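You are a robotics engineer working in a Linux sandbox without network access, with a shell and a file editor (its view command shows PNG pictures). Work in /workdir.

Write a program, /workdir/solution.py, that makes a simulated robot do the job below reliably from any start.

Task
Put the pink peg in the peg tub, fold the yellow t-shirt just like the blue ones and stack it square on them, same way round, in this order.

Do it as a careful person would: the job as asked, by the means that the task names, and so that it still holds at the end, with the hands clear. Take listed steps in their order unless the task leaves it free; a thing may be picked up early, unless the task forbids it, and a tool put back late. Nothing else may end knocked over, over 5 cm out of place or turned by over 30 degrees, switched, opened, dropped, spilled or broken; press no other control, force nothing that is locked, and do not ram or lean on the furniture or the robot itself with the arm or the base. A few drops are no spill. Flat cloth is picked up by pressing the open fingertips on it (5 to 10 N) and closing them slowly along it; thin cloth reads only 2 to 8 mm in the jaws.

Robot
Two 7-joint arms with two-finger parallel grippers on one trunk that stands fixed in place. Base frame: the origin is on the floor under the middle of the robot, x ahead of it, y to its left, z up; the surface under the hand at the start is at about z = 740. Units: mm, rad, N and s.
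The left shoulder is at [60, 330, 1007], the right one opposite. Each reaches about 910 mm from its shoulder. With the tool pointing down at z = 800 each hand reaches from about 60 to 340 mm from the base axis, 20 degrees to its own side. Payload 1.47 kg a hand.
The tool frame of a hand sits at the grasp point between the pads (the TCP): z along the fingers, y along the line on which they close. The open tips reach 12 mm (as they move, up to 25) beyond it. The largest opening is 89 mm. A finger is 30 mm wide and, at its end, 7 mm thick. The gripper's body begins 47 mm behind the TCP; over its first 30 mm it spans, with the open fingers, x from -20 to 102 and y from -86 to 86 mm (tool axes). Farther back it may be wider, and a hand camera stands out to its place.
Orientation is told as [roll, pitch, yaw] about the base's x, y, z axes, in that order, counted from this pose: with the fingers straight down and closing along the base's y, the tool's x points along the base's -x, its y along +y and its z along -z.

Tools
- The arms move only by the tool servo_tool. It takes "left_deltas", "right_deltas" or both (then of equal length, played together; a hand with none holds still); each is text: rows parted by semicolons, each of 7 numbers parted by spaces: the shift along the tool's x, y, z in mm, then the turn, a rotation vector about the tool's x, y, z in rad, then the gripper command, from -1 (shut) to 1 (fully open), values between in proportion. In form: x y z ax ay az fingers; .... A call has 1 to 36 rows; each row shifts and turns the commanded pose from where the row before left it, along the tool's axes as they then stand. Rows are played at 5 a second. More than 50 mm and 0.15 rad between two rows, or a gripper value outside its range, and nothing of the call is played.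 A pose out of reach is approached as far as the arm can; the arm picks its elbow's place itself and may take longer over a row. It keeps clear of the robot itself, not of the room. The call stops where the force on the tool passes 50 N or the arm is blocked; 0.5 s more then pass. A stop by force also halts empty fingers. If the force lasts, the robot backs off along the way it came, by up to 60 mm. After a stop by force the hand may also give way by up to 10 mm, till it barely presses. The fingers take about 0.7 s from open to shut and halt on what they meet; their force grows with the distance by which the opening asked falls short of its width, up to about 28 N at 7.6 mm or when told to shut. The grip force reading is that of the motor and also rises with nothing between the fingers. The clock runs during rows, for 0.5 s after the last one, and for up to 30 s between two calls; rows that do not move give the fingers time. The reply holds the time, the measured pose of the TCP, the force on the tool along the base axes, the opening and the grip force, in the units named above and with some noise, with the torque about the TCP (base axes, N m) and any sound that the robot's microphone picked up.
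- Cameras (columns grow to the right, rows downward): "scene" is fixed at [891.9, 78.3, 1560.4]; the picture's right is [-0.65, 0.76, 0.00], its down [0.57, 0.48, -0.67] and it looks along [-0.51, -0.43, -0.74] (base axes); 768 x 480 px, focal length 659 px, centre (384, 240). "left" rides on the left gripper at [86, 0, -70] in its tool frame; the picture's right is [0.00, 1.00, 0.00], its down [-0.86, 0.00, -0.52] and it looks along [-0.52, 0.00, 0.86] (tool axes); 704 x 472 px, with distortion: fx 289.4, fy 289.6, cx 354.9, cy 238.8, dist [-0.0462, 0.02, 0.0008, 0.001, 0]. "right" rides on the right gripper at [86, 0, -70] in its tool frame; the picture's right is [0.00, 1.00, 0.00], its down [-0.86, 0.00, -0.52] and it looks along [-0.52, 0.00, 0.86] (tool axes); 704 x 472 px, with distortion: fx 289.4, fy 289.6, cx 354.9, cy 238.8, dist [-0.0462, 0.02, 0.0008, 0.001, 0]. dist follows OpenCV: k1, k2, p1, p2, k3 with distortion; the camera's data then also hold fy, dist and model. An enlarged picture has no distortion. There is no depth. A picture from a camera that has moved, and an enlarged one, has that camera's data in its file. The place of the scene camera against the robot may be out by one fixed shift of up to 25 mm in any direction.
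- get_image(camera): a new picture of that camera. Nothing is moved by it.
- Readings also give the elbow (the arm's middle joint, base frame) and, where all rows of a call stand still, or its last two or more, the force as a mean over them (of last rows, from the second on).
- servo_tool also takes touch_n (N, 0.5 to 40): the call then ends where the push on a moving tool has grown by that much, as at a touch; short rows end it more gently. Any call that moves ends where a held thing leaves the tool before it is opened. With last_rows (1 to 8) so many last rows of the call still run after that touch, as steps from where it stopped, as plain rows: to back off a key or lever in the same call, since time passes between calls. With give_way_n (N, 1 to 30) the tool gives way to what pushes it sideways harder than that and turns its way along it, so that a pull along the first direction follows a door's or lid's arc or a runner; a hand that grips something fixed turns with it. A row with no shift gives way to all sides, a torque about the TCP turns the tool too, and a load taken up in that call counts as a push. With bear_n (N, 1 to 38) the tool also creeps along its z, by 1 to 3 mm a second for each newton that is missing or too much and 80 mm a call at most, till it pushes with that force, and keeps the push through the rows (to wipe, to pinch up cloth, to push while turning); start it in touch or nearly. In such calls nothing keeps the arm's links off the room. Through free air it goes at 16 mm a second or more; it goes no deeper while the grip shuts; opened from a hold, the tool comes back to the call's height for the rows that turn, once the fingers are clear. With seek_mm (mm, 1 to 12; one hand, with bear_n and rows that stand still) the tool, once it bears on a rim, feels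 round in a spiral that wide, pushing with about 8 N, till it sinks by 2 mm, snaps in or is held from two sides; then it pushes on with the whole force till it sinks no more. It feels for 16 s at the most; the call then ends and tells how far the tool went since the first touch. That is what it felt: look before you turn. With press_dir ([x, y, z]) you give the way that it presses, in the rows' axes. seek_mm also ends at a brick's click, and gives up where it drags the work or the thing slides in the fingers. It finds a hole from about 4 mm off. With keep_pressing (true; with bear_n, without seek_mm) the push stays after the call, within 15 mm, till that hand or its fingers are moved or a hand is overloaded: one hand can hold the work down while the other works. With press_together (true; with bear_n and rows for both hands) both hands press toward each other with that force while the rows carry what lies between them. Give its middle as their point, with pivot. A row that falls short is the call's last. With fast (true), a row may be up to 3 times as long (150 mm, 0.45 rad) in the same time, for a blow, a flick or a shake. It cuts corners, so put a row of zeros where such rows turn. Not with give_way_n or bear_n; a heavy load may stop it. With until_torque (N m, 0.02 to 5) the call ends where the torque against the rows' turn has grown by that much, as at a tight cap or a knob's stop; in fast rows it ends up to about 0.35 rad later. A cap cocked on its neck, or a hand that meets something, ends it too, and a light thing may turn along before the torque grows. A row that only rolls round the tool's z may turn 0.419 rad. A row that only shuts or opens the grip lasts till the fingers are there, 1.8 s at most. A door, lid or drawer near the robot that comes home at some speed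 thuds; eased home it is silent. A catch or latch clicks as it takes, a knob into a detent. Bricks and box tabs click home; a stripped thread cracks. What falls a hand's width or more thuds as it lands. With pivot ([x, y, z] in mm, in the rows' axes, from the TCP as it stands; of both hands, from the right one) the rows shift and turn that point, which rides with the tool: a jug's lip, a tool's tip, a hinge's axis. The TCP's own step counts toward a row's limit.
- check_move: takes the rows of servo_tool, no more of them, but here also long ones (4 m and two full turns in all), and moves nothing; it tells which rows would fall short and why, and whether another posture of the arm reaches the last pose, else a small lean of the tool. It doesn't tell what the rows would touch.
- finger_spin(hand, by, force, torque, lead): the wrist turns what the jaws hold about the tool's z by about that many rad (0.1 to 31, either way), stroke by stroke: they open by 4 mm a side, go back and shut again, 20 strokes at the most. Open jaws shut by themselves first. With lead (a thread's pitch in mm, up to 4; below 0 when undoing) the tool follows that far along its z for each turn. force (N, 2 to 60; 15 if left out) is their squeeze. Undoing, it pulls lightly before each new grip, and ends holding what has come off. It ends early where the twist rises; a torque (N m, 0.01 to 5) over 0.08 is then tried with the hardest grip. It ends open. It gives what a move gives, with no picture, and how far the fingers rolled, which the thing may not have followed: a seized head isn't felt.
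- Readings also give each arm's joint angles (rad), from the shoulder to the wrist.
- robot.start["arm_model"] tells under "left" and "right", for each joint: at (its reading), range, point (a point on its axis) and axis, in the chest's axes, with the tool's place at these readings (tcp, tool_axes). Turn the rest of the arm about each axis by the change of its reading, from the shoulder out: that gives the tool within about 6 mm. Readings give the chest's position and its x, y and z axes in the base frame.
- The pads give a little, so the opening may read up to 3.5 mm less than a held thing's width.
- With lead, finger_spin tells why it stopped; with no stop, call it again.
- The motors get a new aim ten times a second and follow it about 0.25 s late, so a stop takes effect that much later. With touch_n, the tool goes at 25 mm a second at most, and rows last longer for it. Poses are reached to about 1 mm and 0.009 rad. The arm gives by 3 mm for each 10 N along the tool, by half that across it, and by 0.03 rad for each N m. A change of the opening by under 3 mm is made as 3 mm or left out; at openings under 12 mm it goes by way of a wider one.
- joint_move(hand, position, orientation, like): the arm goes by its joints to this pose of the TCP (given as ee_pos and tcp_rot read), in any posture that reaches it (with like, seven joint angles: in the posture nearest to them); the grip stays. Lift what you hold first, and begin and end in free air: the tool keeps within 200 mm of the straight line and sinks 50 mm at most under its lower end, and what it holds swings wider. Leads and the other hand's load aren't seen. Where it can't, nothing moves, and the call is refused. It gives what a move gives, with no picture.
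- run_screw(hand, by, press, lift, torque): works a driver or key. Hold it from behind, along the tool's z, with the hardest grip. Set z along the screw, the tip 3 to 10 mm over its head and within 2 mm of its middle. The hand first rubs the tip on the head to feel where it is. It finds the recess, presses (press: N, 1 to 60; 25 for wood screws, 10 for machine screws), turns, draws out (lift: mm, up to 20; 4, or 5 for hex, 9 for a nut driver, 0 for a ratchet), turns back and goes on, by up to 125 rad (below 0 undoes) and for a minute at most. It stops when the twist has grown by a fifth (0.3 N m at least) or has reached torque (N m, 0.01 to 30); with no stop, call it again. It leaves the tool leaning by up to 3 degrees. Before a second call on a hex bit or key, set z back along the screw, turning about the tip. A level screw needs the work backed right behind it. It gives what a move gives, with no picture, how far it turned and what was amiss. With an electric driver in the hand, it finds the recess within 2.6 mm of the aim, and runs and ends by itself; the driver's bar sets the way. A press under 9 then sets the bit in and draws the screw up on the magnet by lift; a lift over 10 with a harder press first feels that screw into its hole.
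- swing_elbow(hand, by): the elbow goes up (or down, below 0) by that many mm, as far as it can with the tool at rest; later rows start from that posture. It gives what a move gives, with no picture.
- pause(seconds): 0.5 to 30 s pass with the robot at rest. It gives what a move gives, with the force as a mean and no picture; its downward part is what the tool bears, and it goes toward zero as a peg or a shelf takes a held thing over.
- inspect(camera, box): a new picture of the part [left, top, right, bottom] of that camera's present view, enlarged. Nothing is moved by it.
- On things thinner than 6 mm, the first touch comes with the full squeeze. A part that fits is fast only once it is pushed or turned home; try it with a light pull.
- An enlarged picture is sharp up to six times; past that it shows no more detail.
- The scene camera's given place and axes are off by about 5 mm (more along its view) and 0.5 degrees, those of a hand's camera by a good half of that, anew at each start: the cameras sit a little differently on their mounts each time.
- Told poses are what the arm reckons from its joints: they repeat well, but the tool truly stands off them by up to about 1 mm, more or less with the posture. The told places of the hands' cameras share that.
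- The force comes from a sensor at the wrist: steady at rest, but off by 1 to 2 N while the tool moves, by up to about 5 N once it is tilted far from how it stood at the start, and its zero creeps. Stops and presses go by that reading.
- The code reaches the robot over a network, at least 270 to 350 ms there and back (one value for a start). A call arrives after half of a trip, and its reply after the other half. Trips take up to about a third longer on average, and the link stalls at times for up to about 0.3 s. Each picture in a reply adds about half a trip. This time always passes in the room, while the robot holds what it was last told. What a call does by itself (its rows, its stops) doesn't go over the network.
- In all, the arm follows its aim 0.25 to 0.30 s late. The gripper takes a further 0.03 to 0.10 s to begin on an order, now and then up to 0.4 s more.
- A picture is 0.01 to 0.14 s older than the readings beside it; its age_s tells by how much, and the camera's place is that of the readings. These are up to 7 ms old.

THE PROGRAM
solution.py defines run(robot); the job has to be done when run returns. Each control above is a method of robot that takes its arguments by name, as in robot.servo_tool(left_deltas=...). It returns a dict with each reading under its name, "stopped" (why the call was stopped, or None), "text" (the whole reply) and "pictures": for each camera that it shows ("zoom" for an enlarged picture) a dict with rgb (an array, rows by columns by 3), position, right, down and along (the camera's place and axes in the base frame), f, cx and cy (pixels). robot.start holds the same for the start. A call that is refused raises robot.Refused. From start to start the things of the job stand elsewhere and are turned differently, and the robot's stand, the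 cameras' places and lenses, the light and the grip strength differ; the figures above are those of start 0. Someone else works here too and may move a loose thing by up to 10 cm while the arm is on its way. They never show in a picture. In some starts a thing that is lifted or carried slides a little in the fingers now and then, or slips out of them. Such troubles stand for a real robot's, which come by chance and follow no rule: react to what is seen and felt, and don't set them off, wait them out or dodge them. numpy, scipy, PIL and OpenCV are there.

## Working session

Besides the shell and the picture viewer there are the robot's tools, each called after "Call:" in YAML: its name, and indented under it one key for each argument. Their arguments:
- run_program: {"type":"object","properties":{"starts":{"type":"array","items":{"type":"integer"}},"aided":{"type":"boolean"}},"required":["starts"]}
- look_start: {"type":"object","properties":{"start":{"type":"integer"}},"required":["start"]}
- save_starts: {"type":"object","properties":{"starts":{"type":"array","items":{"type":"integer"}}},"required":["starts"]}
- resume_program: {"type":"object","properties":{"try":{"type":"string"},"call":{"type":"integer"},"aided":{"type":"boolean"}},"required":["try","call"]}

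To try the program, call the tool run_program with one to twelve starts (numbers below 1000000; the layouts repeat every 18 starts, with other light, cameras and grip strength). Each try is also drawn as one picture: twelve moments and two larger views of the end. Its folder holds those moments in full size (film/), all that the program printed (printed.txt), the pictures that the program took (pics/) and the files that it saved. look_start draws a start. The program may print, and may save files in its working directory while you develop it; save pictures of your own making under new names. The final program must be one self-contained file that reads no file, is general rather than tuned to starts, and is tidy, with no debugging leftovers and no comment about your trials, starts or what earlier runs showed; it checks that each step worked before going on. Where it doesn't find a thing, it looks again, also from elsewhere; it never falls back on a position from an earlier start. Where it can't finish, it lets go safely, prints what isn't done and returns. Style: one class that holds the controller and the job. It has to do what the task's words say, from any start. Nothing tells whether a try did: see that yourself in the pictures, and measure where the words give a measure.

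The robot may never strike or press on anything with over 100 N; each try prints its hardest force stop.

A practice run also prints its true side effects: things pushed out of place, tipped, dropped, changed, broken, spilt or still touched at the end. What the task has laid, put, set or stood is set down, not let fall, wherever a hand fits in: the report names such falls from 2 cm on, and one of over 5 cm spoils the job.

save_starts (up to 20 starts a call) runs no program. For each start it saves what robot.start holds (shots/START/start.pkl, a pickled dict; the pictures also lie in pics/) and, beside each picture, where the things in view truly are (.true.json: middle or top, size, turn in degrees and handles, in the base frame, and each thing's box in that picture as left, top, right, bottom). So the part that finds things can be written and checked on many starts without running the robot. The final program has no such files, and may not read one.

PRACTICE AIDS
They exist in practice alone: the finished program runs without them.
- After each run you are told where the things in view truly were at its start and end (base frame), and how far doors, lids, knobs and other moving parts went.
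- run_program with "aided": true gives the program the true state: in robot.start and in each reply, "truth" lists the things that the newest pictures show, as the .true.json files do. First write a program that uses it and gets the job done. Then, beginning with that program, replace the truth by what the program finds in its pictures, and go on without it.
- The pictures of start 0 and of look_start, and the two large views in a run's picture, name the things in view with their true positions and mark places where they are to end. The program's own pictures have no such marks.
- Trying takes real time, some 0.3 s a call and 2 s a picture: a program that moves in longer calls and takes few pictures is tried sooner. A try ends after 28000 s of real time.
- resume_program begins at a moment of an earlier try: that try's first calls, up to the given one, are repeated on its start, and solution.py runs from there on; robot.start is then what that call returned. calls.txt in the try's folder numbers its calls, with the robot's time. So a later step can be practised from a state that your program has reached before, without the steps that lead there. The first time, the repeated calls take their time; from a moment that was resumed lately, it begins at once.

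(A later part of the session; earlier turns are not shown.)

```bash
cd /workdir; sed -n 1,520p dev/core.py
```

```text
"""Puts the peg in its tub, then spreads, folds and stacks the yellow t-shirt."""
import contextlib
import itertools

import cv2
import numpy as np
from scipy.spatial.transform import Rotation

PI = np.pi
LEFT, RIGHT = HANDS = ('left', 'right')
TABLE = 740.0                       # height of the table top
TIP = 24.3                          # from the TCP to the tips of nearly shut fingers
REACH, FULL_REACH = 634.0, 643.0    # longest distance from shoulder to wrist: as a rule, and at a pinch
DOWN = np.diag([-1.0, 1.0, -1.0])   # tool axes at zero roll, pitch and yaw
UP = np.array([0, 0, 1.0, 0, 0, 0])
CELL = 2.0                          # the table map: rows run along x, columns along y
MAP_X, MAP_Y = np.arange(200, 1100, CELL), np.arange(-1000, 1000, CELL)
HUES = {'yellow': (30, 75, 115), 'green': (85, 170, 60), 'blue': (180, 240, 75),
        'pink': (295, 354, 80), 'red': (357, 384, 80)}      # hue from, hue to, least saturation
LEAST_AREA = {'yellow': 6000, 'green': 3500, 'blue': 15000, 'pink': 350, 'red': 40000}
BODY, LENGTH = 312.0, 442.0         # width and length of the spread shirt's body
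PILE = 42.0                         # height of the pile
ATTEMPTS = 4                        # how often the shirt is folded at the most
# The collar's way down onto the pile: distance still to go, height over the pile.
LAYING = [(115, 108), (85, 85), (70, 73), (55, 62), (40, 50), (25, 38), (6, 22), (0, 8)]


class ShirtJob:
    """A pose is (x, y, z of the fingertips, yaw, lean toward x, lean toward y)."""

    def __init__(self, robot):
        self.robot = robot
        self.now = robot.start
        chest, axes = np.array(self.now['chest position']), np.array(self.now['chest axes'])
        self.shoulder = {h: chest + np.array(self.now['arm_model'][h]['point'][1]) @ axes for h in HANDS}
        self.grip = dict.fromkeys(HANDS, 89.0)
        self.seen = {}              # colour -> table points of that thing, as last seen
        self.edge = np.inf          # x of the table's near edge
        self.reach = REACH

    # ------------------------------------------------------------------ geometry

    @staticmethod
    def unit(v):
        return np.asarray(v, float) / (np.linalg.norm(v) + 1e-9)

    @staticmethod
    def heading(v):
        return np.arctan2(v[1], v[0])

    @staticmethod
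    def along(angle):
        return np.array([np.cos(angle), np.sin(angle)])

    @staticmethod
    def wrap(angle):
        return (angle + PI) % (2 * PI) - PI

    @staticmethod
    def axes(pose):
        lean, yaw = Rotation.from_rotvec([[pose[5], -pose[4], 0], [0, 0, pose[3]]]).as_matrix()
        return lean @ yaw @ DOWN

    def tcp(self, pose):
        return pose[:3] - TIP * self.axes(pose)[:, 2]

    def bearing(self, hand, xy):
        return self.heading(np.asarray(xy)[:2] - self.shoulder[hand][:2])

    def reaches(self, hand, pose):
        tool = self.axes(pose)[:, 2]
        wrist = pose[:3] - (247 + TIP) * tool - self.shoulder[hand]
        depth = wrist @ tool
        return np.hypot(depth, np.linalg.norm(wrist - depth * tool) - 76) < self.reach

    @contextlib.contextmanager
    def stretching(self):
        """Lets the arms go nearly to their full length meanwhile."""
        self.reach = FULL_REACH
        try:
            yield
        finally:
            self.reach = REACH

    def leaning(self, hand, xy, z, yaw=PI, base=(0, 0)):
        """The pose that leans away from the shoulder, from a base lean on, as little as the reach asks; or None."""
        bearing = self.bearing(hand, xy)
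        yaw = bearing + PI + np.clip(yaw - bearing - PI, -2.3, 2.3)
        for lean in np.arange(0, 1.51, 0.05):
            pose = np.array([*xy, z, yaw, *(base + lean * self.along(bearing))])
            if self.reaches(hand, pose):
                return pose
        return None

    def within_reach(self, hand, pose):
        """The pose itself, or one that leans more or falls a little short of it."""
        if pose is not None and self.reaches(hand, pose):
            return pose
        for short in [] if pose is None else range(0, 26, 5):
            xy = pose[:2] - short * self.along(self.bearing(hand, pose))
            nearer = self.leaning(hand, xy, pose[2], pose[3], pose[4:])
            if nearer is not None and (self.tilt(nearer) < 1 or short == 25):
                return nearer
        raise RuntimeError(f'a pose is out of the {hand} arm\'s reach')

    @staticmethod
    def shifted(pose, shift, height=0):
        return pose + np.array([*shift, height, 0, 0, 0])

    def backed(self, pose, distance):
        return pose - np.array([*(distance * self.axes(pose)[:, 2]), 0, 0, 0])

    def lifted_clear(self, pose, floor):
        """The pose, raised as far as the gripper's body needs to stay off the floor."""
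        body = np.array([(x, y, -47 - TIP) for x in (-20, 102) for y in (-70, 70)]) @ self.axes(pose)[2]
        return pose + max(floor + 6 - pose[2] - body.min(), 0) * UP

    def moved(self, pose, xy, height, turn):
        """The pose, brought to xy, raised and turned."""
        spin = np.stack([self.along(turn), self.along(turn + PI / 2)], 1)
        return np.array([*xy, pose[2] + height, pose[3] + turn, *(spin @ pose[4:])])

    def pinch_pose(self, hand, xy, closing, freedom=1.5, z=TABLE + 3, tilts=(0, 0.7)):
        """A pose with the fingertips at xy that closes about along the given heading, or None."""
        options = []
        bearing = self.bearing(hand, xy)
        for turn in np.arange(-freedom, freedom + 0.01, 0.1):
            yaw = bearing + PI / 2 + (closing + turn - bearing - PI) % PI
            outward, across = -self.along(yaw), self.along(yaw + PI / 2)
            for roll in (0, 0.15 * np.sign(across @ self.along(bearing))):
                for tilt in np.arange(max(tilts[0], 0), tilts[1] + 0.01, 0.05):
                    pose = np.array([*(xy + min(10, 80 * tilt) * outward), z + 10 * np.sin(tilt), yaw,
                                     *(tilt * outward + roll * across)])
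                    if self.reaches(hand, pose + 30 * UP):
                        options.append((0.5 * turn ** 2 + tilt ** 2 + 0.3 * tilt + abs(roll), len(options), pose))
                        break
        return min(options)[2] if options else None

    # ------------------------------------------------------------------ moving

    def call(self, tool, **arguments):
        try:
            reply = getattr(self.robot, tool)(**arguments)
        except self.robot.Refused as refusal:
            raise RuntimeError(f'{tool} was refused: {refusal}') from None
        if 'left_ee_pos' in reply:
            self.now = reply
        return reply

    def pose(self, hand):
        axes = Rotation.from_euler('xyz', self.now[hand + '_tcp_rot']).as_matrix() @ DOWN
        tips = np.array(self.now[hand + '_ee_pos']) + TIP * axes[:, 2]
        lean = self.unit(axes[:2, 2]) * np.arccos(np.clip(-axes[2, 2], -1, 1))
        yaw = self.heading(-(Rotation.from_rotvec([-lean[1], lean[0], 0]).as_matrix() @ axes)[:2, 0])
        wrist = self.now[hand + '_joint angles'][6] * (1 if hand == LEFT else -1)
        near = self.bearing(hand, tips) + PI + wrist
        return np.array([*tips, near + self.wrap(yaw - near), *lean])

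    def row(self, start, end, width):
        axes = self.axes(start)
        shift = axes.T @ (self.tcp(end) - self.tcp(start))
        turn = Rotation.from_matrix(axes.T @ self.axes(end)).as_rotvec()
        return ' '.join(f'{v:.4f}' for v in (*shift, *turn, np.clip(2 * width / 89 - 1, -1, 1)))

    def move(self, *steps, hands=None, **options):
        """Plays steps: dicts with a pose for each hand that moves, and 'grip' (mm), 'pace' (mm a row), 'rows'."""
        hands = hands or [h for h in HANDS if any(h in step for step in steps)]
        at = {h: self.pose(h) for h in hands}
        rows = {h: [] for h in hands}
        for step in steps:
            change = {h: self.within_reach(h, step[h]) - at[h] if h in step else np.zeros(6) for h in hands}
            count = step.get('rows', 1)
            for d in change.values():
                lean = np.linalg.norm(d[4:])
                count = max(count, (np.linalg.norm(d[:3]) + TIP * lean) / step.get('pace', 48),
                            np.hypot(abs(d[3]) + 0.6 * lean, lean) / (0.4 if step.get('pace', 0) > 50 else 0.14))
            count = int(np.ceil(count))
            for h, d in change.items():
                self.grip[h] = step.get('grip', self.grip[h])
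                rows[h] += [self.row(at[h] + d * i / count, at[h] + d * (i + 1) / count, self.grip[h])
                            for i in range(count)]
                at[h] = at[h] + d
        feeling = 'touch_n' in options or 'bear_n' in options
        for first in range(0, len(rows[hands[0]]), 36):
            reply = self.call('servo_tool', **options,
                              **{h + '_deltas': '; '.join(rows[h][first:first + 36]) for h in hands})
            if reply['stopped']:
                break
        if not feeling and (reply['stopped'] or any(np.linalg.norm(self.pose(h)[:3] - at[h][:3]) > 15 for h in hands)):
            raise RuntimeError(f'a move fell short ({reply["stopped"] or "no way there"})')
        return reply

    def swing(self, hand, pose):
        """Goes through free air by the joints, into the posture with the elbow up."""
        pose = self.within_reach(hand, pose)
        bearing, side = self.bearing(hand, pose), -1 if hand == LEFT else 1
        turn = Rotation.from_matrix(self.axes(pose) @ DOWN).as_euler('xyz')
        self.call('joint_move', hand=hand, position=self.tcp(pose).tolist(), orientation=turn.tolist(),
                  like=[side * bearing, 0.2, 0, 1.6, 0, 1.3, -side * (pose[3] - bearing - PI)])
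        if np.linalg.norm(self.pose(hand)[:3] - pose[:3]) > 15:
            raise RuntimeError(f'the {hand} arm did not arrive')

    def park(self, hand):
        pose = self.leaning(hand, (self.shoulder[hand][:2] + (450, 0)) * (1, 1.4), TABLE + 250)
        if np.linalg.norm(self.pose(hand)[:3] - pose[:3]) > 15:
            self.swing(hand, pose)

    # ------------------------------------------------------------------ seeing

    @staticmethod
    def project(picture, points):
        ray = points - np.array(picture['position'])
        depth = np.maximum(ray @ np.array(picture['along']), 1)
        x, y = ray @ np.array(picture['right']) / depth, ray @ np.array(picture['down']) / depth
        k1, k2, p1, p2, k3 = picture['dist']
        r2 = np.minimum(x * x + y * y, 3)
        gain = 1 + r2 * (k1 + r2 * (k2 + r2 * k3))
        return (picture['cx'] + picture['f'] * (x * gain + 2 * p1 * x * y + p2 * (r2 + 2 * x * x)),
                picture['cy'] + picture['fy'] * (y * gain + 2 * p2 * x * y + p1 * (r2 + 2 * y * y)))

    def top_view(self, picture, z):
        """The picture laid on the map at that height, and the cells that it shows clear of the fingers."""
        grid = np.stack([*np.meshgrid(MAP_X, MAP_Y, indexing='ij'), np.full((len(MAP_X), len(MAP_Y)), z)], -1)
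        u, v = (c.astype(np.float32) for c in self.project(picture, grid))
        shown = (u > 1) & (u < picture['rgb'].shape[1] - 2) & (v > 1) & (v < picture['cy'] + 40)
        return cv2.remap(np.ascontiguousarray(picture['rgb']), u, v, cv2.INTER_LINEAR) * shown[..., None], shown

    @staticmethod
    def disc(radius):
        return cv2.getStructuringElement(cv2.MORPH_ELLIPSE, (2 * radius + 1,) * 2)

    @staticmethod
    def coloured(view, colour):
        hsv = cv2.cvtColor(view, cv2.COLOR_RGB2HSV_FULL)
        low, high, saturation = HUES[colour]
        return ((hsv[..., 0] * (360 / 256) - low) % 360 < high - low) & (hsv[..., 1] > saturation) & (hsv[..., 2] > 35)

    def patch(self, view, colour):
        """The largest patch of that colour in a top view, with its holes filled, or None."""
        mask = cv2.morphologyEx(self.coloured(view, colour).astype(np.uint8), cv2.MORPH_CLOSE, self.disc(1))
        mask = cv2.morphologyEx(mask, cv2.MORPH_OPEN, self.disc(1))
        outlines = cv2.findContours(mask, cv2.RETR_EXTERNAL, cv2.CHAIN_APPROX_NONE)[0]
        outline = max(outlines, key=cv2.contourArea, default=None)
        if outline is None or cv2.contourArea(outline) * CELL ** 2 < LEAST_AREA[colour]:
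            return None
        return cv2.drawContours(np.zeros_like(mask), [outline], 0, 1, -1)

    @staticmethod
    def points(mask):
        return np.argwhere(mask) * CELL + (MAP_X[0], MAP_Y[0])

    @staticmethod
    def outline(mask):
        outline = cv2.findContours(mask, cv2.RETR_EXTERNAL, cv2.CHAIN_APPROX_NONE)[0][0]
        return outline[:, 0, ::-1] * CELL + (MAP_X[0], MAP_Y[0])

    def cut_off(self, mask, shown):
        return (cv2.dilate(mask, self.disc(2)) > 0) & ~shown

    def remember(self, view, shown):
        for colour in HUES:
            mask = self.patch(view, colour)
            if mask is None:
                continue
            if colour == 'red':
                near = np.percentile(self.points(mask)[:, 0], 0.3)
                beyond = shown[MAP_X < near - 12][-1:, mask.any(0)]
                self.edge = near if beyond.any() else min(self.edge, near)
            elif colour not in self.seen or not self.cut_off(mask, shown).any():
                if colour != 'blue' or mask.sum() * CELL ** 2 > 33000:
                    self.seen[colour] = self.points(mask)

    def clearance(self, xy, colours=('blue', 'green')):
        return min(np.linalg.norm(self.seen[colour][::3] - xy, axis=1).min() for colour in colours)

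    def floor(self, xy):
        return TABLE + PILE * (self.clearance(xy, ['blue']) < 4)

    def view_pose(self, hand, xy):
        """A high pose from which the hand's camera has xy in the middle of what it sees."""
        for z in (465, 420, 360, 300):
            for lean in np.arange(0.3, 0.75, 0.1):
                pose = np.array([0, xy[1], TABLE + z, PI, lean, 0])
                camera = self.axes(pose) @ (86, 0, -70 - TIP)
                pose[0] = max(xy[0] - camera[0] - (z + camera[2]) * np.tan(lean - 0.3), 330)
                if self.reaches(hand, pose):
                    return pose
        return None

    def look_from_above(self, xy, z):
        hand = LEFT if xy[1] > -60 else RIGHT
        self.park(RIGHT if hand == LEFT else LEFT)
        pose = self.view_pose(hand, np.minimum(xy, (720, 600)))
        if pose is None:
            raise RuntimeError('no view is within reach')
        self.swing(hand, pose)
        if self.grip[hand] < 89:
            self.move({'grip': 89, 'rows': 2}, hands=[hand])
        return self.top_view(self.call('get_image', camera=hand)['pictures'][hand], z)

    def find(self, colour, z=TABLE + 4, near=None):
        """Looks for a thing, first where it is expected, then all over the table; gives its patch and the view."""
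        if near is None and colour in self.seen:
            near = self.seen[colour].mean(0)
        sweep = [(x, y) for x in (560, 720) for y in (0, 450, -450)]
        for xy in ([] if near is None else [near]) + sweep:
            view, shown = self.look_from_above(xy, z)
            mask = self.patch(view, colour)
            if mask is not None:
                break
        else:
            raise RuntimeError(f'the {colour} thing is nowhere to be seen')
        for _ in range(2):
            cut = self.cut_off(mask, shown)
            if cut.any():
                more, more_shown = self.look_from_above((self.points(cut).mean(0) + self.points(mask).mean(0)) / 2, z)
                view, shown = np.where(shown[..., None], view, more), shown | more_shown
                mask = self.patch(view, colour)
        self.remember(view, shown)
        self.seen[colour] = self.points(mask)
        return mask, view

    def box(self, points):
        """Middle, heading of the long side, length and width of the least rectangle round the points."""
        middle, size, angle = cv2.minAreaRect(points.astype(np.float32))
        return np.array(middle), np.radians(angle + 90 * (size[1] > size[0])), max(size), min(size)

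    def glance(self, hand, colour, z):
        """Where that thing is in the hand's present view, or None."""
        view, _ = self.top_view(self.call('get_image', camera=hand)['pictures'][hand], z)
        mask = self.patch(view, colour)
        if mask is None:
            return None
        self.seen[colour] = self.points(mask)
        return self.box(self.seen[colour])

    # ------------------------------------------------------------------ the peg

    def peg_in_tub(self):
        tub = self.box(self.points(self.find('green', TABLE + 20)[0]))
        peg = self.box(self.points(self.find('pink', TABLE + 12)[0]))
        return np.linalg.norm(peg[0] - tub[0]) < tub[3] / 2

    def peg_pose(self, hand, box, freedom, least_tilt=0.0):
        return self.pinch_pose(hand, box[0], box[1] + PI / 2, freedom, self.floor(box[0]) + 3, (least_tilt, 0.7))

    @staticmethod
    def tilt(pose):
        return np.linalg.norm(pose[4:])

    def plan_peg(self, peg):
        """The hand and the pose to take the peg with, tilted much as it will have to be at the tub."""
        options = []
        for hand in HANDS:
            goal = self.peg_pose(hand, self.box(self.seen['green']), 0.5)
            pose = self.peg_pose(hand, peg, 0.6, 0 if goal is None else self.tilt(goal) - 0.2)
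            if pose is not None:
                distance = np.linalg.norm(peg[0] - self.shoulder[hand][:2])
                options.append((self.tilt(pose) + (goal is None) + distance / 5000, hand, pose))
        if not options:
            raise RuntimeError('the peg is out of reach')
        return min(options)[1:]

    def reach_for_peg(self):
        """Brings a hand over the peg, following it if it has been moved; gives the hand, its goal and the peg."""
        peg = self.box(self.seen['pink'])
        for _ in range(5):
            hand, pose = self.plan_peg(peg)
            self.park(RIGHT if hand == LEFT else LEFT)
            if np.linalg.norm((self.pose(hand) - self.backed(pose, 110)) * (1, 1, 1, 100, 0, 0)) > 60:
                self.swing(hand, self.backed(pose, 190))
            self.move({hand: self.backed(pose, 110), 'grip': 60})
            before, peg = peg, self.glance(hand, 'pink', self.floor(peg[0]) + 12)
            if peg is None:
                break
            if np.linalg.norm(peg[0] - before[0]) < 4 and abs(np.sin(peg[1] - before[1])) < 0.1:
                return hand, pose, peg
        raise RuntimeError('the peg is no longer where it was')

    def in_tub(self, xy):
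        return self.clearance(xy, ['green']) < 2 * CELL

    def room(self, xy, in_tub):
        """How far xy is from the pile and from the tub's wall, on that side of the wall."""
        rim = cv2.convexHull(self.seen['green'].astype(np.float32))
        return cv2.pointPolygonTest(rim, (float(xy[0]), float(xy[1])), True) if in_tub else self.clearance(xy)

    def draw_peg_clear(self, hand, pose, peg):
        """Slides the peg away from the tub's wall and the pile, under the shut fingertips."""
        in_tub = self.in_tub(peg[0])
        ways = [(25 if in_tub else 55) * self.along(angle) for angle in np.arange(0, 2 * PI, PI / 8)]
        way = max(ways, key=lambda way: self.room(peg[0] + way / 2, in_tub) + self.room(peg[0] + way, in_tub))
        self.move({hand: pose + 55 * UP, 'grip': 0, 'rows': 4})
        self.move({hand: pose, 'pace': 4}, touch_n=3)
        if self.pose(hand)[2] < pose[2] + 24:
            self.move({hand: self.shifted(self.pose(hand), way), 'pace': 8}, bear_n=3)
        self.move({hand: self.backed(self.pose(hand) + 30 * UP, 120)})

    def take_peg(self):
        hand, pose, peg = self.reach_for_peg()
        in_tub = self.in_tub(peg[0])
        width = (32 if in_tub else 42) + 30 * abs(np.sin(pose[3] - peg[1]))
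        finger = (width / 2 + 4) * self.along(pose[3] + PI / 2)
        room = min(self.room(peg[0] + finger, in_tub), self.room(peg[0] - finger, in_tub))
        if room < 13 and self.floor(peg[0]) == TABLE:
            self.draw_peg_clear(hand, pose, peg)
            raise RuntimeError('the peg lay too near the tub\'s wall or the pile')
        self.move({hand: pose + (30 if room > 30 and not in_tub else 50) * UP, 'grip': width, 'rows': 3})
        self.move({hand: pose, 'pace': 5}, touch_n=4)
        if self.pose(hand)[2] > pose[2] + 20:
            raise RuntimeError('the fingers met something beside the peg')
        self.move({'grip': 0}, hands=[hand])
        self.move({hand: pose + 25 * UP, 'pace': 15}, {hand: self.backed(pose + 25 * UP, 140)})
        if not 7 < self.now[hand + '_grip_width'] < 30:
            raise RuntimeError('the peg is not in the hand')
        return hand, self.tilt(pose)

    def bare_spot(self):
        """A bare place on the table that both hands reach."""
        things = [colour for colour in ('yellow', 'green', 'blue') if colour in self.seen]
        spots = [np.array([x, y]) for x in np.arange(self.edge + 70, 660, 30) for y in range(-180, 210, 30)]
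        return max(spots, key=lambda s: min(self.clearance(s, things), 60) - abs(s[1]) / 10), 0

    def move_peg(self):
        """Carries the peg to the tub or, where that hand can't get there, to a place for the other hand."""
        hand, tilt = self.take_peg()
        tub = self.box(self.seen['green'])
        for _ in range(4):
            pose = None if tub is None else self.peg_pose(hand, tub, 0.5, tilt - 0.2)
            if pose is None:
                pose = self.peg_pose(hand, self.bare_spot(), 1.5, tilt - 0.2)
                self.move({hand: self.backed(pose, 170), 'pace': 35})
                break
            self.move({hand: self.backed(pose, 170), 'pace': 35})
            before, tub = tub, self.glance(hand, 'green', TABLE + 25)
            if tub is not None and np.linalg.norm(tub[0] - before[0]) < 8:
                break
        self.move({hand: pose + 55 * UP, 'pace': 30})
        self.move({hand: pose, 'pace': 4}, touch_n=3)
        self.move({'grip': 36, 'rows': 2}, {hand: pose + 55 * UP, 'pace': 25},
                  {hand: self.backed(pose + 30 * UP, 140)})

    def put_peg_away(self):
        """Sets the peg down in the tub; one that has fallen into it is taken up and set down anew."""
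        fallen = False
        for attempt in range(10):
            try:
                if self.peg_in_tub() and (not fallen or attempt == 9):
                    return
                fallen = True
                self.move_peg()
                fallen = False
            except RuntimeError as trouble:
                self.recover(trouble)
        raise RuntimeError('the peg would not go into the tub')

    # ------------------------------------------------------------------ handling cloth

    def pinch(self, poses, width=36, creep=None):
        """Presses the open fingertips on the cloth at these poses and closes them; creep is a shift while closing."""
        hands = [h for h in HANDS if h in poses]
        poses = {h: self.within_reach(h, poses[h]) for h in hands}
        above = {h: self.backed(poses[h] + 30 * UP, 140) for h in hands}
        height = 30 if all(self.clearance(poses[h][:2]) > 28 for h in hands) else 60
        for hand in HANDS:
            self.park(hand)
        for hand in [] if creep is None else hands:
            self.swing(hand, above[hand])
        self.move({**above, 'grip': width}, {**{h: poses[h] + height * UP for h in hands}, 'pace': 40})
        self.move({**{h: poses[h] - 4 * UP for h in hands}, 'pace': 5}, touch_n=4)
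        gap = max(self.pose(h)[2] - poses[h][2] for h in hands) if len(hands) > 1 else 0
        steps, widths = [{'rows': 2 + int(max(gap, 0) / 3)}], range(width - 10, 27, -10)
        for done, narrower in enumerate(widths, 1):
            steps.append({'grip': narrower})
            if np.any(creep):
                steps.append({h: self.shifted(self.pose(h), creep * done / len(widths)) for h in hands})
        self.move(*steps, {'grip': 0}, hands=hands, bear_n=7)
        self.check_hold(hands)
        return {h: self.pose(h) for h in hands}

    def check_hold(self, hands):
        if not all(0.8 < self.now[h + '_grip_width'] < 20 for h in hands):
            raise RuntimeError('the cloth is not in the hand')

    def let_go(self, hands, width=36, stroke=(0, 0), rise=0):
        """Opens these hands and lifts them, after a stroke that lays the pinched end of the cloth flat."""
        at = {h: self.shifted(self.pose(h), stroke, rise) for h in hands}
        self.move(*[{h: self.pose(h) + rise * UP for h in hands}] * bool(rise),
                  {'grip': width}, *[{**at, 'pace': 12}] * bool(np.any(stroke)),
                  {**{h: at[h] + 30 * UP for h in hands}, 'pace': 30},
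                  {h: self.backed(at[h] + 40 * UP, 130) for h in hands})

    def set_down(self, hands):
        """Lowers what these hands hold onto a free part of the table."""
        at = {h: self.pose(h) for h in hands}
        x, y, z = np.min([at[h][:3] for h in hands], 0)
        shift = (max(self.edge + 10 + (z - TABLE) / 3 - x, 0), max(self.free_from() - 10 - y, 0))
        if max(shift) > 5 or z > TABLE + 100:
            high = max(TABLE + 100 - z, 0)
            self.move({h: at[h] + high * UP for h in hands}, {h: self.shifted(at[h], shift, high) for h in hands},
                      {h: self.shifted(at[h], shift, TABLE + 100 - z) for h in hands})
        self.move({**{h: self.shifted(at[h], shift, TABLE + 5 - z) for h in hands}, 'pace': 5}, touch_n=3)

    def recover(self, trouble):
        """Lifts the empty hands, then sets down whatever is held and lets go of it."""
        print('retrying:', trouble)
        holding = [h for h in HANDS if self.grip[h] == 0 and self.now[h + '_grip_width'] > 0.8]
        empty = [h for h in HANDS if h not in holding and (self.grip[h] == 0 or self.pose(h)[2] < TABLE + 130)]
        for action, hands in [(self.let_go, empty), (self.set_down, holding), (self.let_go, holding)]:
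            try:
                if hands:
                    action(hands)
            except RuntimeError as further:
                print('while letting go:', further)

    def free_from(self):
        """The least y for a hand beside the pile and the tub."""
        return max(self.seen[colour][:, 1].max() for colour in ('blue', 'green')) + 40

    def pair(self, middle, heading, span, z, turns):
```

```bash
cd /workdir; sed -n 520,860p dev/core.py
```

```text
    def pair(self, middle, heading, span, z, turns):
        """Poses of two hands; heading points from the right one to the left, turns are their yaws against it."""
        return {h: self.leaning(h, middle + side * span / 2 * self.along(heading), z, heading + turns[h])
                for h, side in ((LEFT, 1), (RIGHT, -1))}

    def pair_poses(self, left, right, turn=0.0, tilts=(0, 0.7)):
        """Pinch poses for two points; they close along the line between them, turned outward by turn. Or None."""
        heading = self.heading(left - right)
        poses = {h: self.pinch_pose(h, xy, heading + side * turn, 1.5 if turn == 0 else 0.8, tilts=tilts)
                 for h, xy, side in ((LEFT, left, 1), (RIGHT, right, -1))}
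        return poses if left[1] > right[1] - 110 and all(p is not None for p in poses.values()) else None

    def hang(self, poses):
        """Lifts the cloth by two points and draws it taut between them; gives the span and the hands' turns."""
        at = self.pinch(poses)
        between = at[LEFT][:2] - at[RIGHT][:2]
        span, heading = np.linalg.norm(between), PI / 2 + self.wrap(self.heading(between) - PI / 2)
        start = (at[LEFT][:2] + at[RIGHT][:2]) / 2
        turns = {h: at[h][3] - heading for h in HANDS}
        self.move({**{h: at[h] + 60 * UP for h in HANDS}, 'pace': 30})
        self.check_hold(HANDS)
        end = np.array([self.edge + 130, max(0, self.free_from() + span / 2)])
        self.move(*[self.pair(start + (end - start) * t, heading + (PI / 2 - heading) * t, span - 10,
                              TABLE + 60 + 400 * t, turns) for t in (0.25, 0.5, 0.75, 1)])
        self.check_hold(HANDS)
        end[1] = max(0, self.free_from() + 280)
        self.move({**self.pair(end, PI / 2, 560, TABLE + 460, turns), 'pace': 5}, touch_n=2.2)
        return self.pose(LEFT)[1] - self.pose(RIGHT)[1] - 6, turns

    def lay(self, span, turns):
        """Lays the hanging cloth down by drawing it toward the robot; gives where the held points end."""
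        end = np.array([self.edge + 20, max(0, self.free_from() + span / 2 + 10)])
        path = [(self.farthest(end, span, turns), 452), (45, 45), (0, 9)]
        self.move(*[{**self.pair(end + (d, 0), PI / 2, span, TABLE + z, turns), 'pace': 48 if z > 450 else 35}
                    for d, z in path])
        return self.end_lay()

    def farthest(self, end, span, turns):
        return next((far for far in range(460, 0, -10) if all(
            p is not None for p in self.pair(end + (far, 0), PI / 2, span, TABLE + 452, turns).values())), 0)

    def shirt_place(self):
        """The frame at the collar of the spread shirt, heading to its hem; askew if that brings the hem in reach."""
        options = []
        for heading, overhang in itertools.product(np.arange(0, -0.31, -0.05), (6, 20)):
            frame = (np.array([self.edge - overhang - 70 * heading, max(0, self.free_from() + 230)]), heading)
            distance = max(np.linalg.norm(self.world(frame, side * 75, LENGTH - 10) - self.shoulder[h][:2])
                           for h, side in ((LEFT, 1), (RIGHT, -1)))
            if heading == 0 or self.clearance(self.world(frame, -BODY / 2, LENGTH)) > 55:
                options.append((max(distance, 815) + overhang / 2, -heading, frame))
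        return min(options, key=lambda option: option[:2])[2]

    def lay_away(self, span, turns):
        """Draws the shirt by its hem over the table's edge, away from the robot, till the collar is on the table."""
        frame = self.shirt_place()
        steps = []
        for d, z in [(-45, 452), (-45, 365), (110, 300), (300, 130), (395, 50), (LENGTH - 7, 9)]:
            poses = self.pair(self.world(frame, 0, d), frame[1] + PI / 2, span, TABLE + z, turns)
            steps.append({h: self.lifted_clear(self.within_reach(h, poses[h]), TABLE) for h in HANDS})
        self.move(steps[0], {'rows': 3}, *[{**step, 'pace': 30} for step in steps[1:]])
        return self.end_lay()

    def lay_sideways(self, span, turns):
        """Lays the held hem down along x, the right hand nearer, so that the hands can change corners."""
        end = np.array([self.edge + 25 + span / 2, max(40, self.free_from() + 10)])
        turns = {h: np.clip(turns[h], PI / 2, PI + 0.5) for h in HANDS}
        starts = [self.pair(end + (0, far), 0, span, TABLE + LENGTH, turns) for far in range(300, 0, -10)]
        self.move(self.pair(end + (0, 100), PI / 4, span, TABLE + LENGTH + 10, turns),
                  next((s for s in starts if all(p is not None for p in s.values())), starts[-1]),
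                  {**self.pair(end + (0, 45), 0, span, TABLE + 45, turns), 'pace': 40},
                  {**self.pair(end, 0, span, TABLE + 9, turns), 'pace': 30})
        return self.end_lay()

    def end_lay(self):
        self.check_hold(HANDS)
        ends = [self.pose(h)[:2] for h in HANDS]
        self.let_go(HANDS)
        return ends

    def string_out(self, mask):
        """Lifts the cloth by an outlying point and lays it in a line, with that point at the left end."""
        outline, middle = self.outline(mask)[::8], self.points(mask).mean(0)
        spots = (self.inside(mask, p) for p in outline[np.argsort(-np.linalg.norm(outline - middle, axis=1))])
        spots = itertools.chain(filter(None, spots), [(self.seen['blue'].mean(0), 0)])
        poses = ((h, self.pinch_pose(h, xy, inward + PI / 2, z=self.floor(xy) + 3)) for xy, inward in spots for h in HANDS)
        hand, pose = next(((h, pose) for h, pose in poses if pose is not None), (LEFT, None))
        at = self.pinch({hand: pose})[hand]
        self.move({hand: at + 120 * UP})
        self.check_hold([hand])
        start = np.array([self.edge + 120, max(self.free_from() + 20, -240)])
        path = [(start + (0, 100), 540), (start, 520), (start + (0, 440), 50), (start + (0, 480), 9)]
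        if hand == RIGHT:
            path = [(np.minimum(p, (np.inf, 330)), z) for p, z in path]
        self.move({hand: at + 300 * UP}, {hand: self.leaning(hand, (at[:2] + path[0][0]) / 2, TABLE + 440)},
                  *[{hand: self.leaning(hand, p, TABLE + z), 'pace': 45} for p, z in path])
        self.check_hold([hand])
        self.let_go([hand])

    def inside(self, mask, corner, least=13):
        """The spot a little way into the cloth from a corner, on the table and clear of pile and tub, and that way."""
        points = self.points(mask)
        inward = self.unit(points[np.linalg.norm(points - corner, axis=1) < 35].mean(0) - corner)
        spots = (np.maximum(corner + depth * inward, (self.edge + 8, -np.inf)) for depth in range(least, 64, 4))
        return next(((spot, self.heading(inward)) for spot in spots
                     if self.clearance(spot) > 38 and np.linalg.norm(points - spot, axis=1).min() < CELL), None)

    def carry_over(self, xy, shift, closing, width=36, stroke=(0, 0)):
        """Pinches the cloth with the nearer hand and carries it over in an arc."""
        poses = {h: self.pinch_pose(h, xy, closing, 0.8, self.floor(xy) + 3, (0, 0.85)) for h in HANDS}
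        hand = min(HANDS, key=lambda h: np.inf if poses[h] is None else
                   np.linalg.norm(xy + shift / 2 - self.shoulder[h][:2]))
        at = self.pinch({hand: poses[hand]}, width)[hand]
        self.move(*[{hand: self.shifted(at, shift * (t / 2 + (1 - np.cos(PI * t)) / 4),
                                        0.42 * np.linalg.norm(shift) * np.sin(PI * t) + 8 * t), 'pace': 40}
                    for t in np.linspace(0, 1, 9)[1:]])
        self.check_hold([hand])
        self.let_go([hand], 30, stroke)

    def draw_in_reach(self, left, right):
        """Has the one of two points that is farther from its hand drawn toward it, along the line between them."""
        ways = [(xy, self.shoulder[h][:2] - xy, self.unit(xy - other))
                for h, xy, other in ((LEFT, left, right), (RIGHT, right, left))]
        xy, way, outward = max(ways, key=lambda option: np.linalg.norm(option[1]))
        direction = outward if outward @ self.unit(way) > 0.5 else self.unit(way)
        needed = max(np.linalg.norm(way) - 855, 15) / (direction @ self.unit(way))
        self.carry_over(xy, needed * direction, self.heading(outward))

    # ------------------------------------------------------------------ spreading

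    def local(self, points, frame):
        """Points as (to the left, up the shirt) in a frame of (origin, heading of the shirt's axis)."""
        return (points - frame[0]) @ np.stack([self.along(frame[1] + PI / 2), self.along(frame[1])], 1)

    def world(self, frame, u, v):
        return frame[0] + u * self.along(frame[1] + PI / 2) + v * self.along(frame[1])

    def find_hem(self, mask):
        """The frame at the middle of the hem, if one end of the patch is as wide and square as the body."""
        points, cells = self.points(mask), BODY * 130 / CELL ** 2
        options = []
        for heading in np.radians(np.arange(-180, 180, 1.5)):
            u, v = self.local(points, (0, heading)).T
            start = np.partition(v, 250)[250] - 3
            end = v < start + 130
            middle = np.median(u[end])
            fitting = (end & (v > start) & (abs(u - middle) < BODY / 2)).sum()
            if v.max() - start > 230:
                options.append(((cells + end.sum() - 2 * fitting) / cells, heading, middle, start))
        misfit, heading, middle, start = min(options, default=(1, 0, 0, 0))
        return (self.world((0, heading), middle, start), heading) if misfit < 0.075 else None

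    def sides(self, mask, frame, depths):
        """The right and the left border of the patch at these depths up the shirt."""
        u, v = self.local(self.points(mask), frame).T
        bands = [u[abs(v - depth) < 3] for depth in depths]
        return np.array([(b.min() - 1, b.max() + 1) if len(b) else (0, 0) for b in bands]).T

    def aligned(self, frame, depths, offsets):
        """The frame, moved and turned so that its axis follows these offsets."""
        slope, shift = np.polyfit(depths, offsets, 1)
        return self.world(frame, shift, 0), frame[1] + np.arctan(slope)

    def lies_flat(self, mask, hem):
        """The frame along the body's middle if the shirt lies open from hem to collar, else None."""
        depths = np.arange(30, 221, 10)
        right, left = self.sides(mask, hem, depths)
        frame = self.aligned(hem, depths, (left + right) / 2)
        u, v = self.local(self.points(mask), frame).T
        length = v[abs(u) < 70].max()
        shoulders = self.sides(mask, frame, length - np.array([150, 110, 70]))
        flat = (np.median(left - right) > BODY - 14 and length > LENGTH - 34 and v.max() < length + 12
                and shoulders[0].max() < -110 and shoulders[1].min() > 110)
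        return frame if flat else None

    def shading(self, view, frame, half_width, depths):
        """The log brightness of a part of the view: rows run along the frame's axis, columns across it."""
        u, v = np.meshgrid(np.arange(-half_width, half_width + 1, CELL), np.arange(*depths, CELL))
        cells = ((self.world(frame, u[..., None], v[..., None]) - (MAP_X[0], MAP_Y[0])) / CELL).astype(np.float32)
        return np.log1p(cv2.remap(view[..., 1].astype(np.float32), cells[..., 1], cells[..., 0], cv2.INTER_LINEAR))

    def shows_print(self, view, frame):
        """Whether the chest of the spread shirt shows the two dark lines of its print."""
        chest = self.world(frame, 0, 250)
        for slant in (0, -0.15, 0.15):
            shade = self.shading(view, (chest, frame[1] + slant), 110, (-90, 90))
            lines, gaps = cv2.blur(shade, (40, 5))[:, 20:-20], cv2.blur(shade, (40, 3))[:, 20:-20]
            lighter = np.minimum.reduce([gaps[:-34], gaps[17:-17], gaps[34:]])
            if (lighter - np.maximum(lines[9:-25], lines[25:-9])).max() > 0.05:
                return True
        return False

    def hem_corners(self, mask, hem, depth=9):
        """Spots just inside the left and the right end of the hem."""
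        u, v = self.local(self.outline(mask), hem).T
        ends = [u[np.argmax(np.where(v < v.min() + 100, side * u - v, -1e3))] - side * 18 for side in (1, -1)]
        return [self.world(hem, end, v[abs(u - end) < 4].min(initial=v.min() + 100) + depth) for end in ends]

    def corners(self, mask):
        """The corners of the patch's hull, each with its angle."""
        hull = cv2.convexHull(cv2.findNonZero(mask))
        filled = self.points(cv2.fillConvexPoly(np.zeros_like(mask), hull, 1))
        corners = cv2.approxPolyDP(hull, 6, True)[:, 0, ::-1] * CELL + (MAP_X[0], MAP_Y[0])
        return [(c, 2 * (np.linalg.norm(filled - c, axis=1) < 70).sum() * (CELL / 70) ** 2) for c in corners]

    def far_pair(self, mask, last):
        """Pinch poses for two corners that lie far apart and far from the line that was held last, or None."""
        def held(corner):
            return last is not None and min(np.linalg.norm(corner - end) for end in last) < 90

        def worth(pair):
            ends = np.array([corner for corner, _ in pair])
            span = np.linalg.norm(ends[0] - ends[1])
            if last is None:
                return span
            low, high = sorted(abs(self.local(ends, (last[1], self.heading(last[0] - last[1])))[:, 0]))
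            bluntness = sum(1.4 if held(corner) else angle for corner, angle in pair)
            return high + low * (high - low < 80) + 0.5 * span - 150 * bluntness

        corners = sorted(self.corners(mask), key=lambda c: -c[0][1])
        if last is not None:
            limit = max(2.3, min([angle for c, angle in corners if not held(c)], default=0) + 0.05)
            corners = [(c, angle) for c, angle in corners if angle < limit or held(c)]
        for (a, _), (b, _) in sorted(itertools.combinations(corners, 2), key=worth, reverse=True):
            spots = [self.inside(mask, a), self.inside(mask, b)]
            if np.linalg.norm(a - b) > 200 and not (held(a) and held(b)) and all(spots):
                poses = self.pair_poses(spots[0][0], spots[1][0]) or self.pair_poses(spots[1][0], spots[0][0])
                if poses:
                    return poses
        return None

    def hem_poses(self, mask, hem, last, change):
        """Pinch poses for the hem's corners; with change, each hand gets the corner that the other one held."""
        corners = [np.maximum(xy, (self.edge + 8, -np.inf)) for xy in self.hem_corners(mask, hem)]
        if min(map(self.clearance, corners)) < 25:
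            return None
        if change and np.linalg.norm(corners[0] - last[0]) < np.linalg.norm(corners[1] - last[0]):
            corners = corners[::-1]
        options = (self.pair_poses(*pair, turn) for pair in (corners, corners[::-1]) for turn in (PI / 2 - 0.15, 0))
        return next(filter(None, options), None)

    def spread(self):
        """Lays the shirt out flat, front down, with its collar toward the robot; gives its patch and frame."""
        last, wrong_side, changing, lays, hem_lays = None, False, False, None, 0
        for _ in range(16):
            try:
                mask, view = self.find('yellow')
                hem = self.find_hem(mask)
                frame = hem and self.lies_flat(mask, hem)
                if frame and abs(self.wrap(frame[1] - PI)) < 0.5:
                    wrong_side = self.shows_print(view, frame)
                    if not wrong_side and -30 < self.world(frame, 0, LENGTH)[0] - self.edge < 90:
                        return mask, frame
                poses = hem and (frame or hem_lays < 3) and self.hem_poses(mask, hem, last, changing)
                if poses and wrong_side:
                    last, wrong_side, changing = self.lay_sideways(*self.hang(poses)), False, True
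                elif poses:
                    last, changing, hem_lays = self.lay_away(*self.hang(poses)), False, hem_lays + 1
                else:
                    heaped = lays is None and mask.sum() * CELL ** 2 < 50000
                    poses = None if heaped or (lays or 0) > 3 else self.far_pair(mask, last)
                    last = self.lay(*self.hang(poses)) if poses else self.string_out(mask)
                    lays, changing, hem_lays = (lays or 0) + 1 if poses else 0, False, 0
                self.expect_shirt(170 if changing else 230)
            except RuntimeError as trouble:
                last, changing = None, False
                self.recover(trouble)
        raise RuntimeError('the shirt would not lie flat')

    def expect_shirt(self, depth):
        self.seen['yellow'] = np.array([[self.edge + depth, max(0, self.free_from() + 200)]])

    # ------------------------------------------------------------------ folding

    def flap(self, mask, frame, side, lines, depth):
        """The hem corner and the sleeve, as far as they lie beyond their fold lines: each a spot and its shift."""
        outline = self.outline(mask)
        u, v = self.local(outline, frame).T
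        corner = np.argmax(np.where(v < 100, side * u - v, -1e3))
        border = side * min(side * self.sides(mask, frame, v[corner] + np.array([10, 20, 30]))[(side + 1) // 2])
        sleeve = np.argmax(np.where((v > 270) & (v < 390), side * u - 0.2 * abs(v - 310), -1e3))
        tip = self.inside(mask, outline[sleeve], depth + 9)
        spots = [(border - side * depth, v[corner] + 18), self.local(tip[0], frame) if tip else (u[sleeve], v[sleeve])]
        return [(self.world(frame, *spot), (2 * (line - spot[0]) + side * 18) * self.along(frame[1] + PI / 2))
                for spot, line in zip(spots, lines) if side * (spot[0] - line) > 36]

    def fold_side(self, mask, frame, side, lines):
        """Folds in what lies beyond the lines, first at the hem, then at the sleeve; gives the new patch."""
        depth = 8
        for _ in range(7):
            parts = self.flap(mask, frame, side, lines, depth)
            if not parts:
                return mask
            try:
                self.carry_over(*parts[0], frame[1] + PI / 2)
            except RuntimeError as trouble:
                depth += 3
                self.recover(trouble)
            mask, _ = self.find('yellow')
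        raise RuntimeError('a side of the shirt would not fold in')

    def take_in_waist(self, mask, frame, width):
        """Draws the flaps farther in where the strip bulges beyond that width; gives the new patch."""
        creases = self.sides(mask, frame, [150, 190, 230]).mean(1)
        bulges = [(side, crease) for side, crease in zip((-1, 1), creases) if side * crease > width / 2 + 5]
        for side, crease in bulges:
            try:
                self.carry_over(self.world(frame, crease - side * 34, 190),
                                (side * width - 2 * crease) * self.along(frame[1] + PI / 2), frame[1] + PI / 2, 30)
            except RuntimeError as trouble:
                self.recover(trouble)
        return self.find('yellow')[0] if bulges else mask

    def strip_frame(self, mask, frame):
        depths = np.arange(40, 351, 10)
        for _ in range(2):
            frame = self.aligned(frame, depths, self.sides(mask, frame, depths).mean(0))
        self.log('  STRIP', *self.sides(mask, frame, np.arange(20, 401, 40)).round().astype(int))
        return frame

    def side_by_side(self, spots, heading, goals):
        """Pinch poses that close along heading and lean inward, more so where the hand's goal is far from it."""
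        poses = {}
        for hand, side, spot, goal in zip(HANDS, (1, -1), spots, goals):
            inward = self.along(heading - side * PI / 2)
            pose = np.array([*(spot + 4 * inward), TABLE + 6, heading + PI + side * (PI / 2 - 0.1), *(0.14 * inward)])
            if not all(self.reaches(hand, self.moved(pose, xy, 30, 0)) for xy in (spot, goal)):
                pose = np.array([*(spot + 10 * inward), TABLE + 7, heading + PI - side * PI / 2, *(0.45 * inward)])
            poses[hand] = pose
        return poses

    def end_of(self, mask, frame, u):
        """How far the patch reaches along the frame's axis, that far to its left."""
        across, up = self.local(self.points(mask), frame).T
        return up[abs(across - u) < 4].max(initial=0)

    def pinch_hem(self, mask, frame):
        """Pinches both corners of the strip's hem, each with its flap; gives the poses, the patch and its frame."""
        for attempt in range(5):
            frame = self.strip_frame(mask, frame)
            spots = [self.hem_corners(mask, frame, depth + 2 * attempt)[::-1] for depth in (13, 20)]
            poses = next(filter(None, (self.pair_poses(*pair, -0.8, (0.55, tilt))
```

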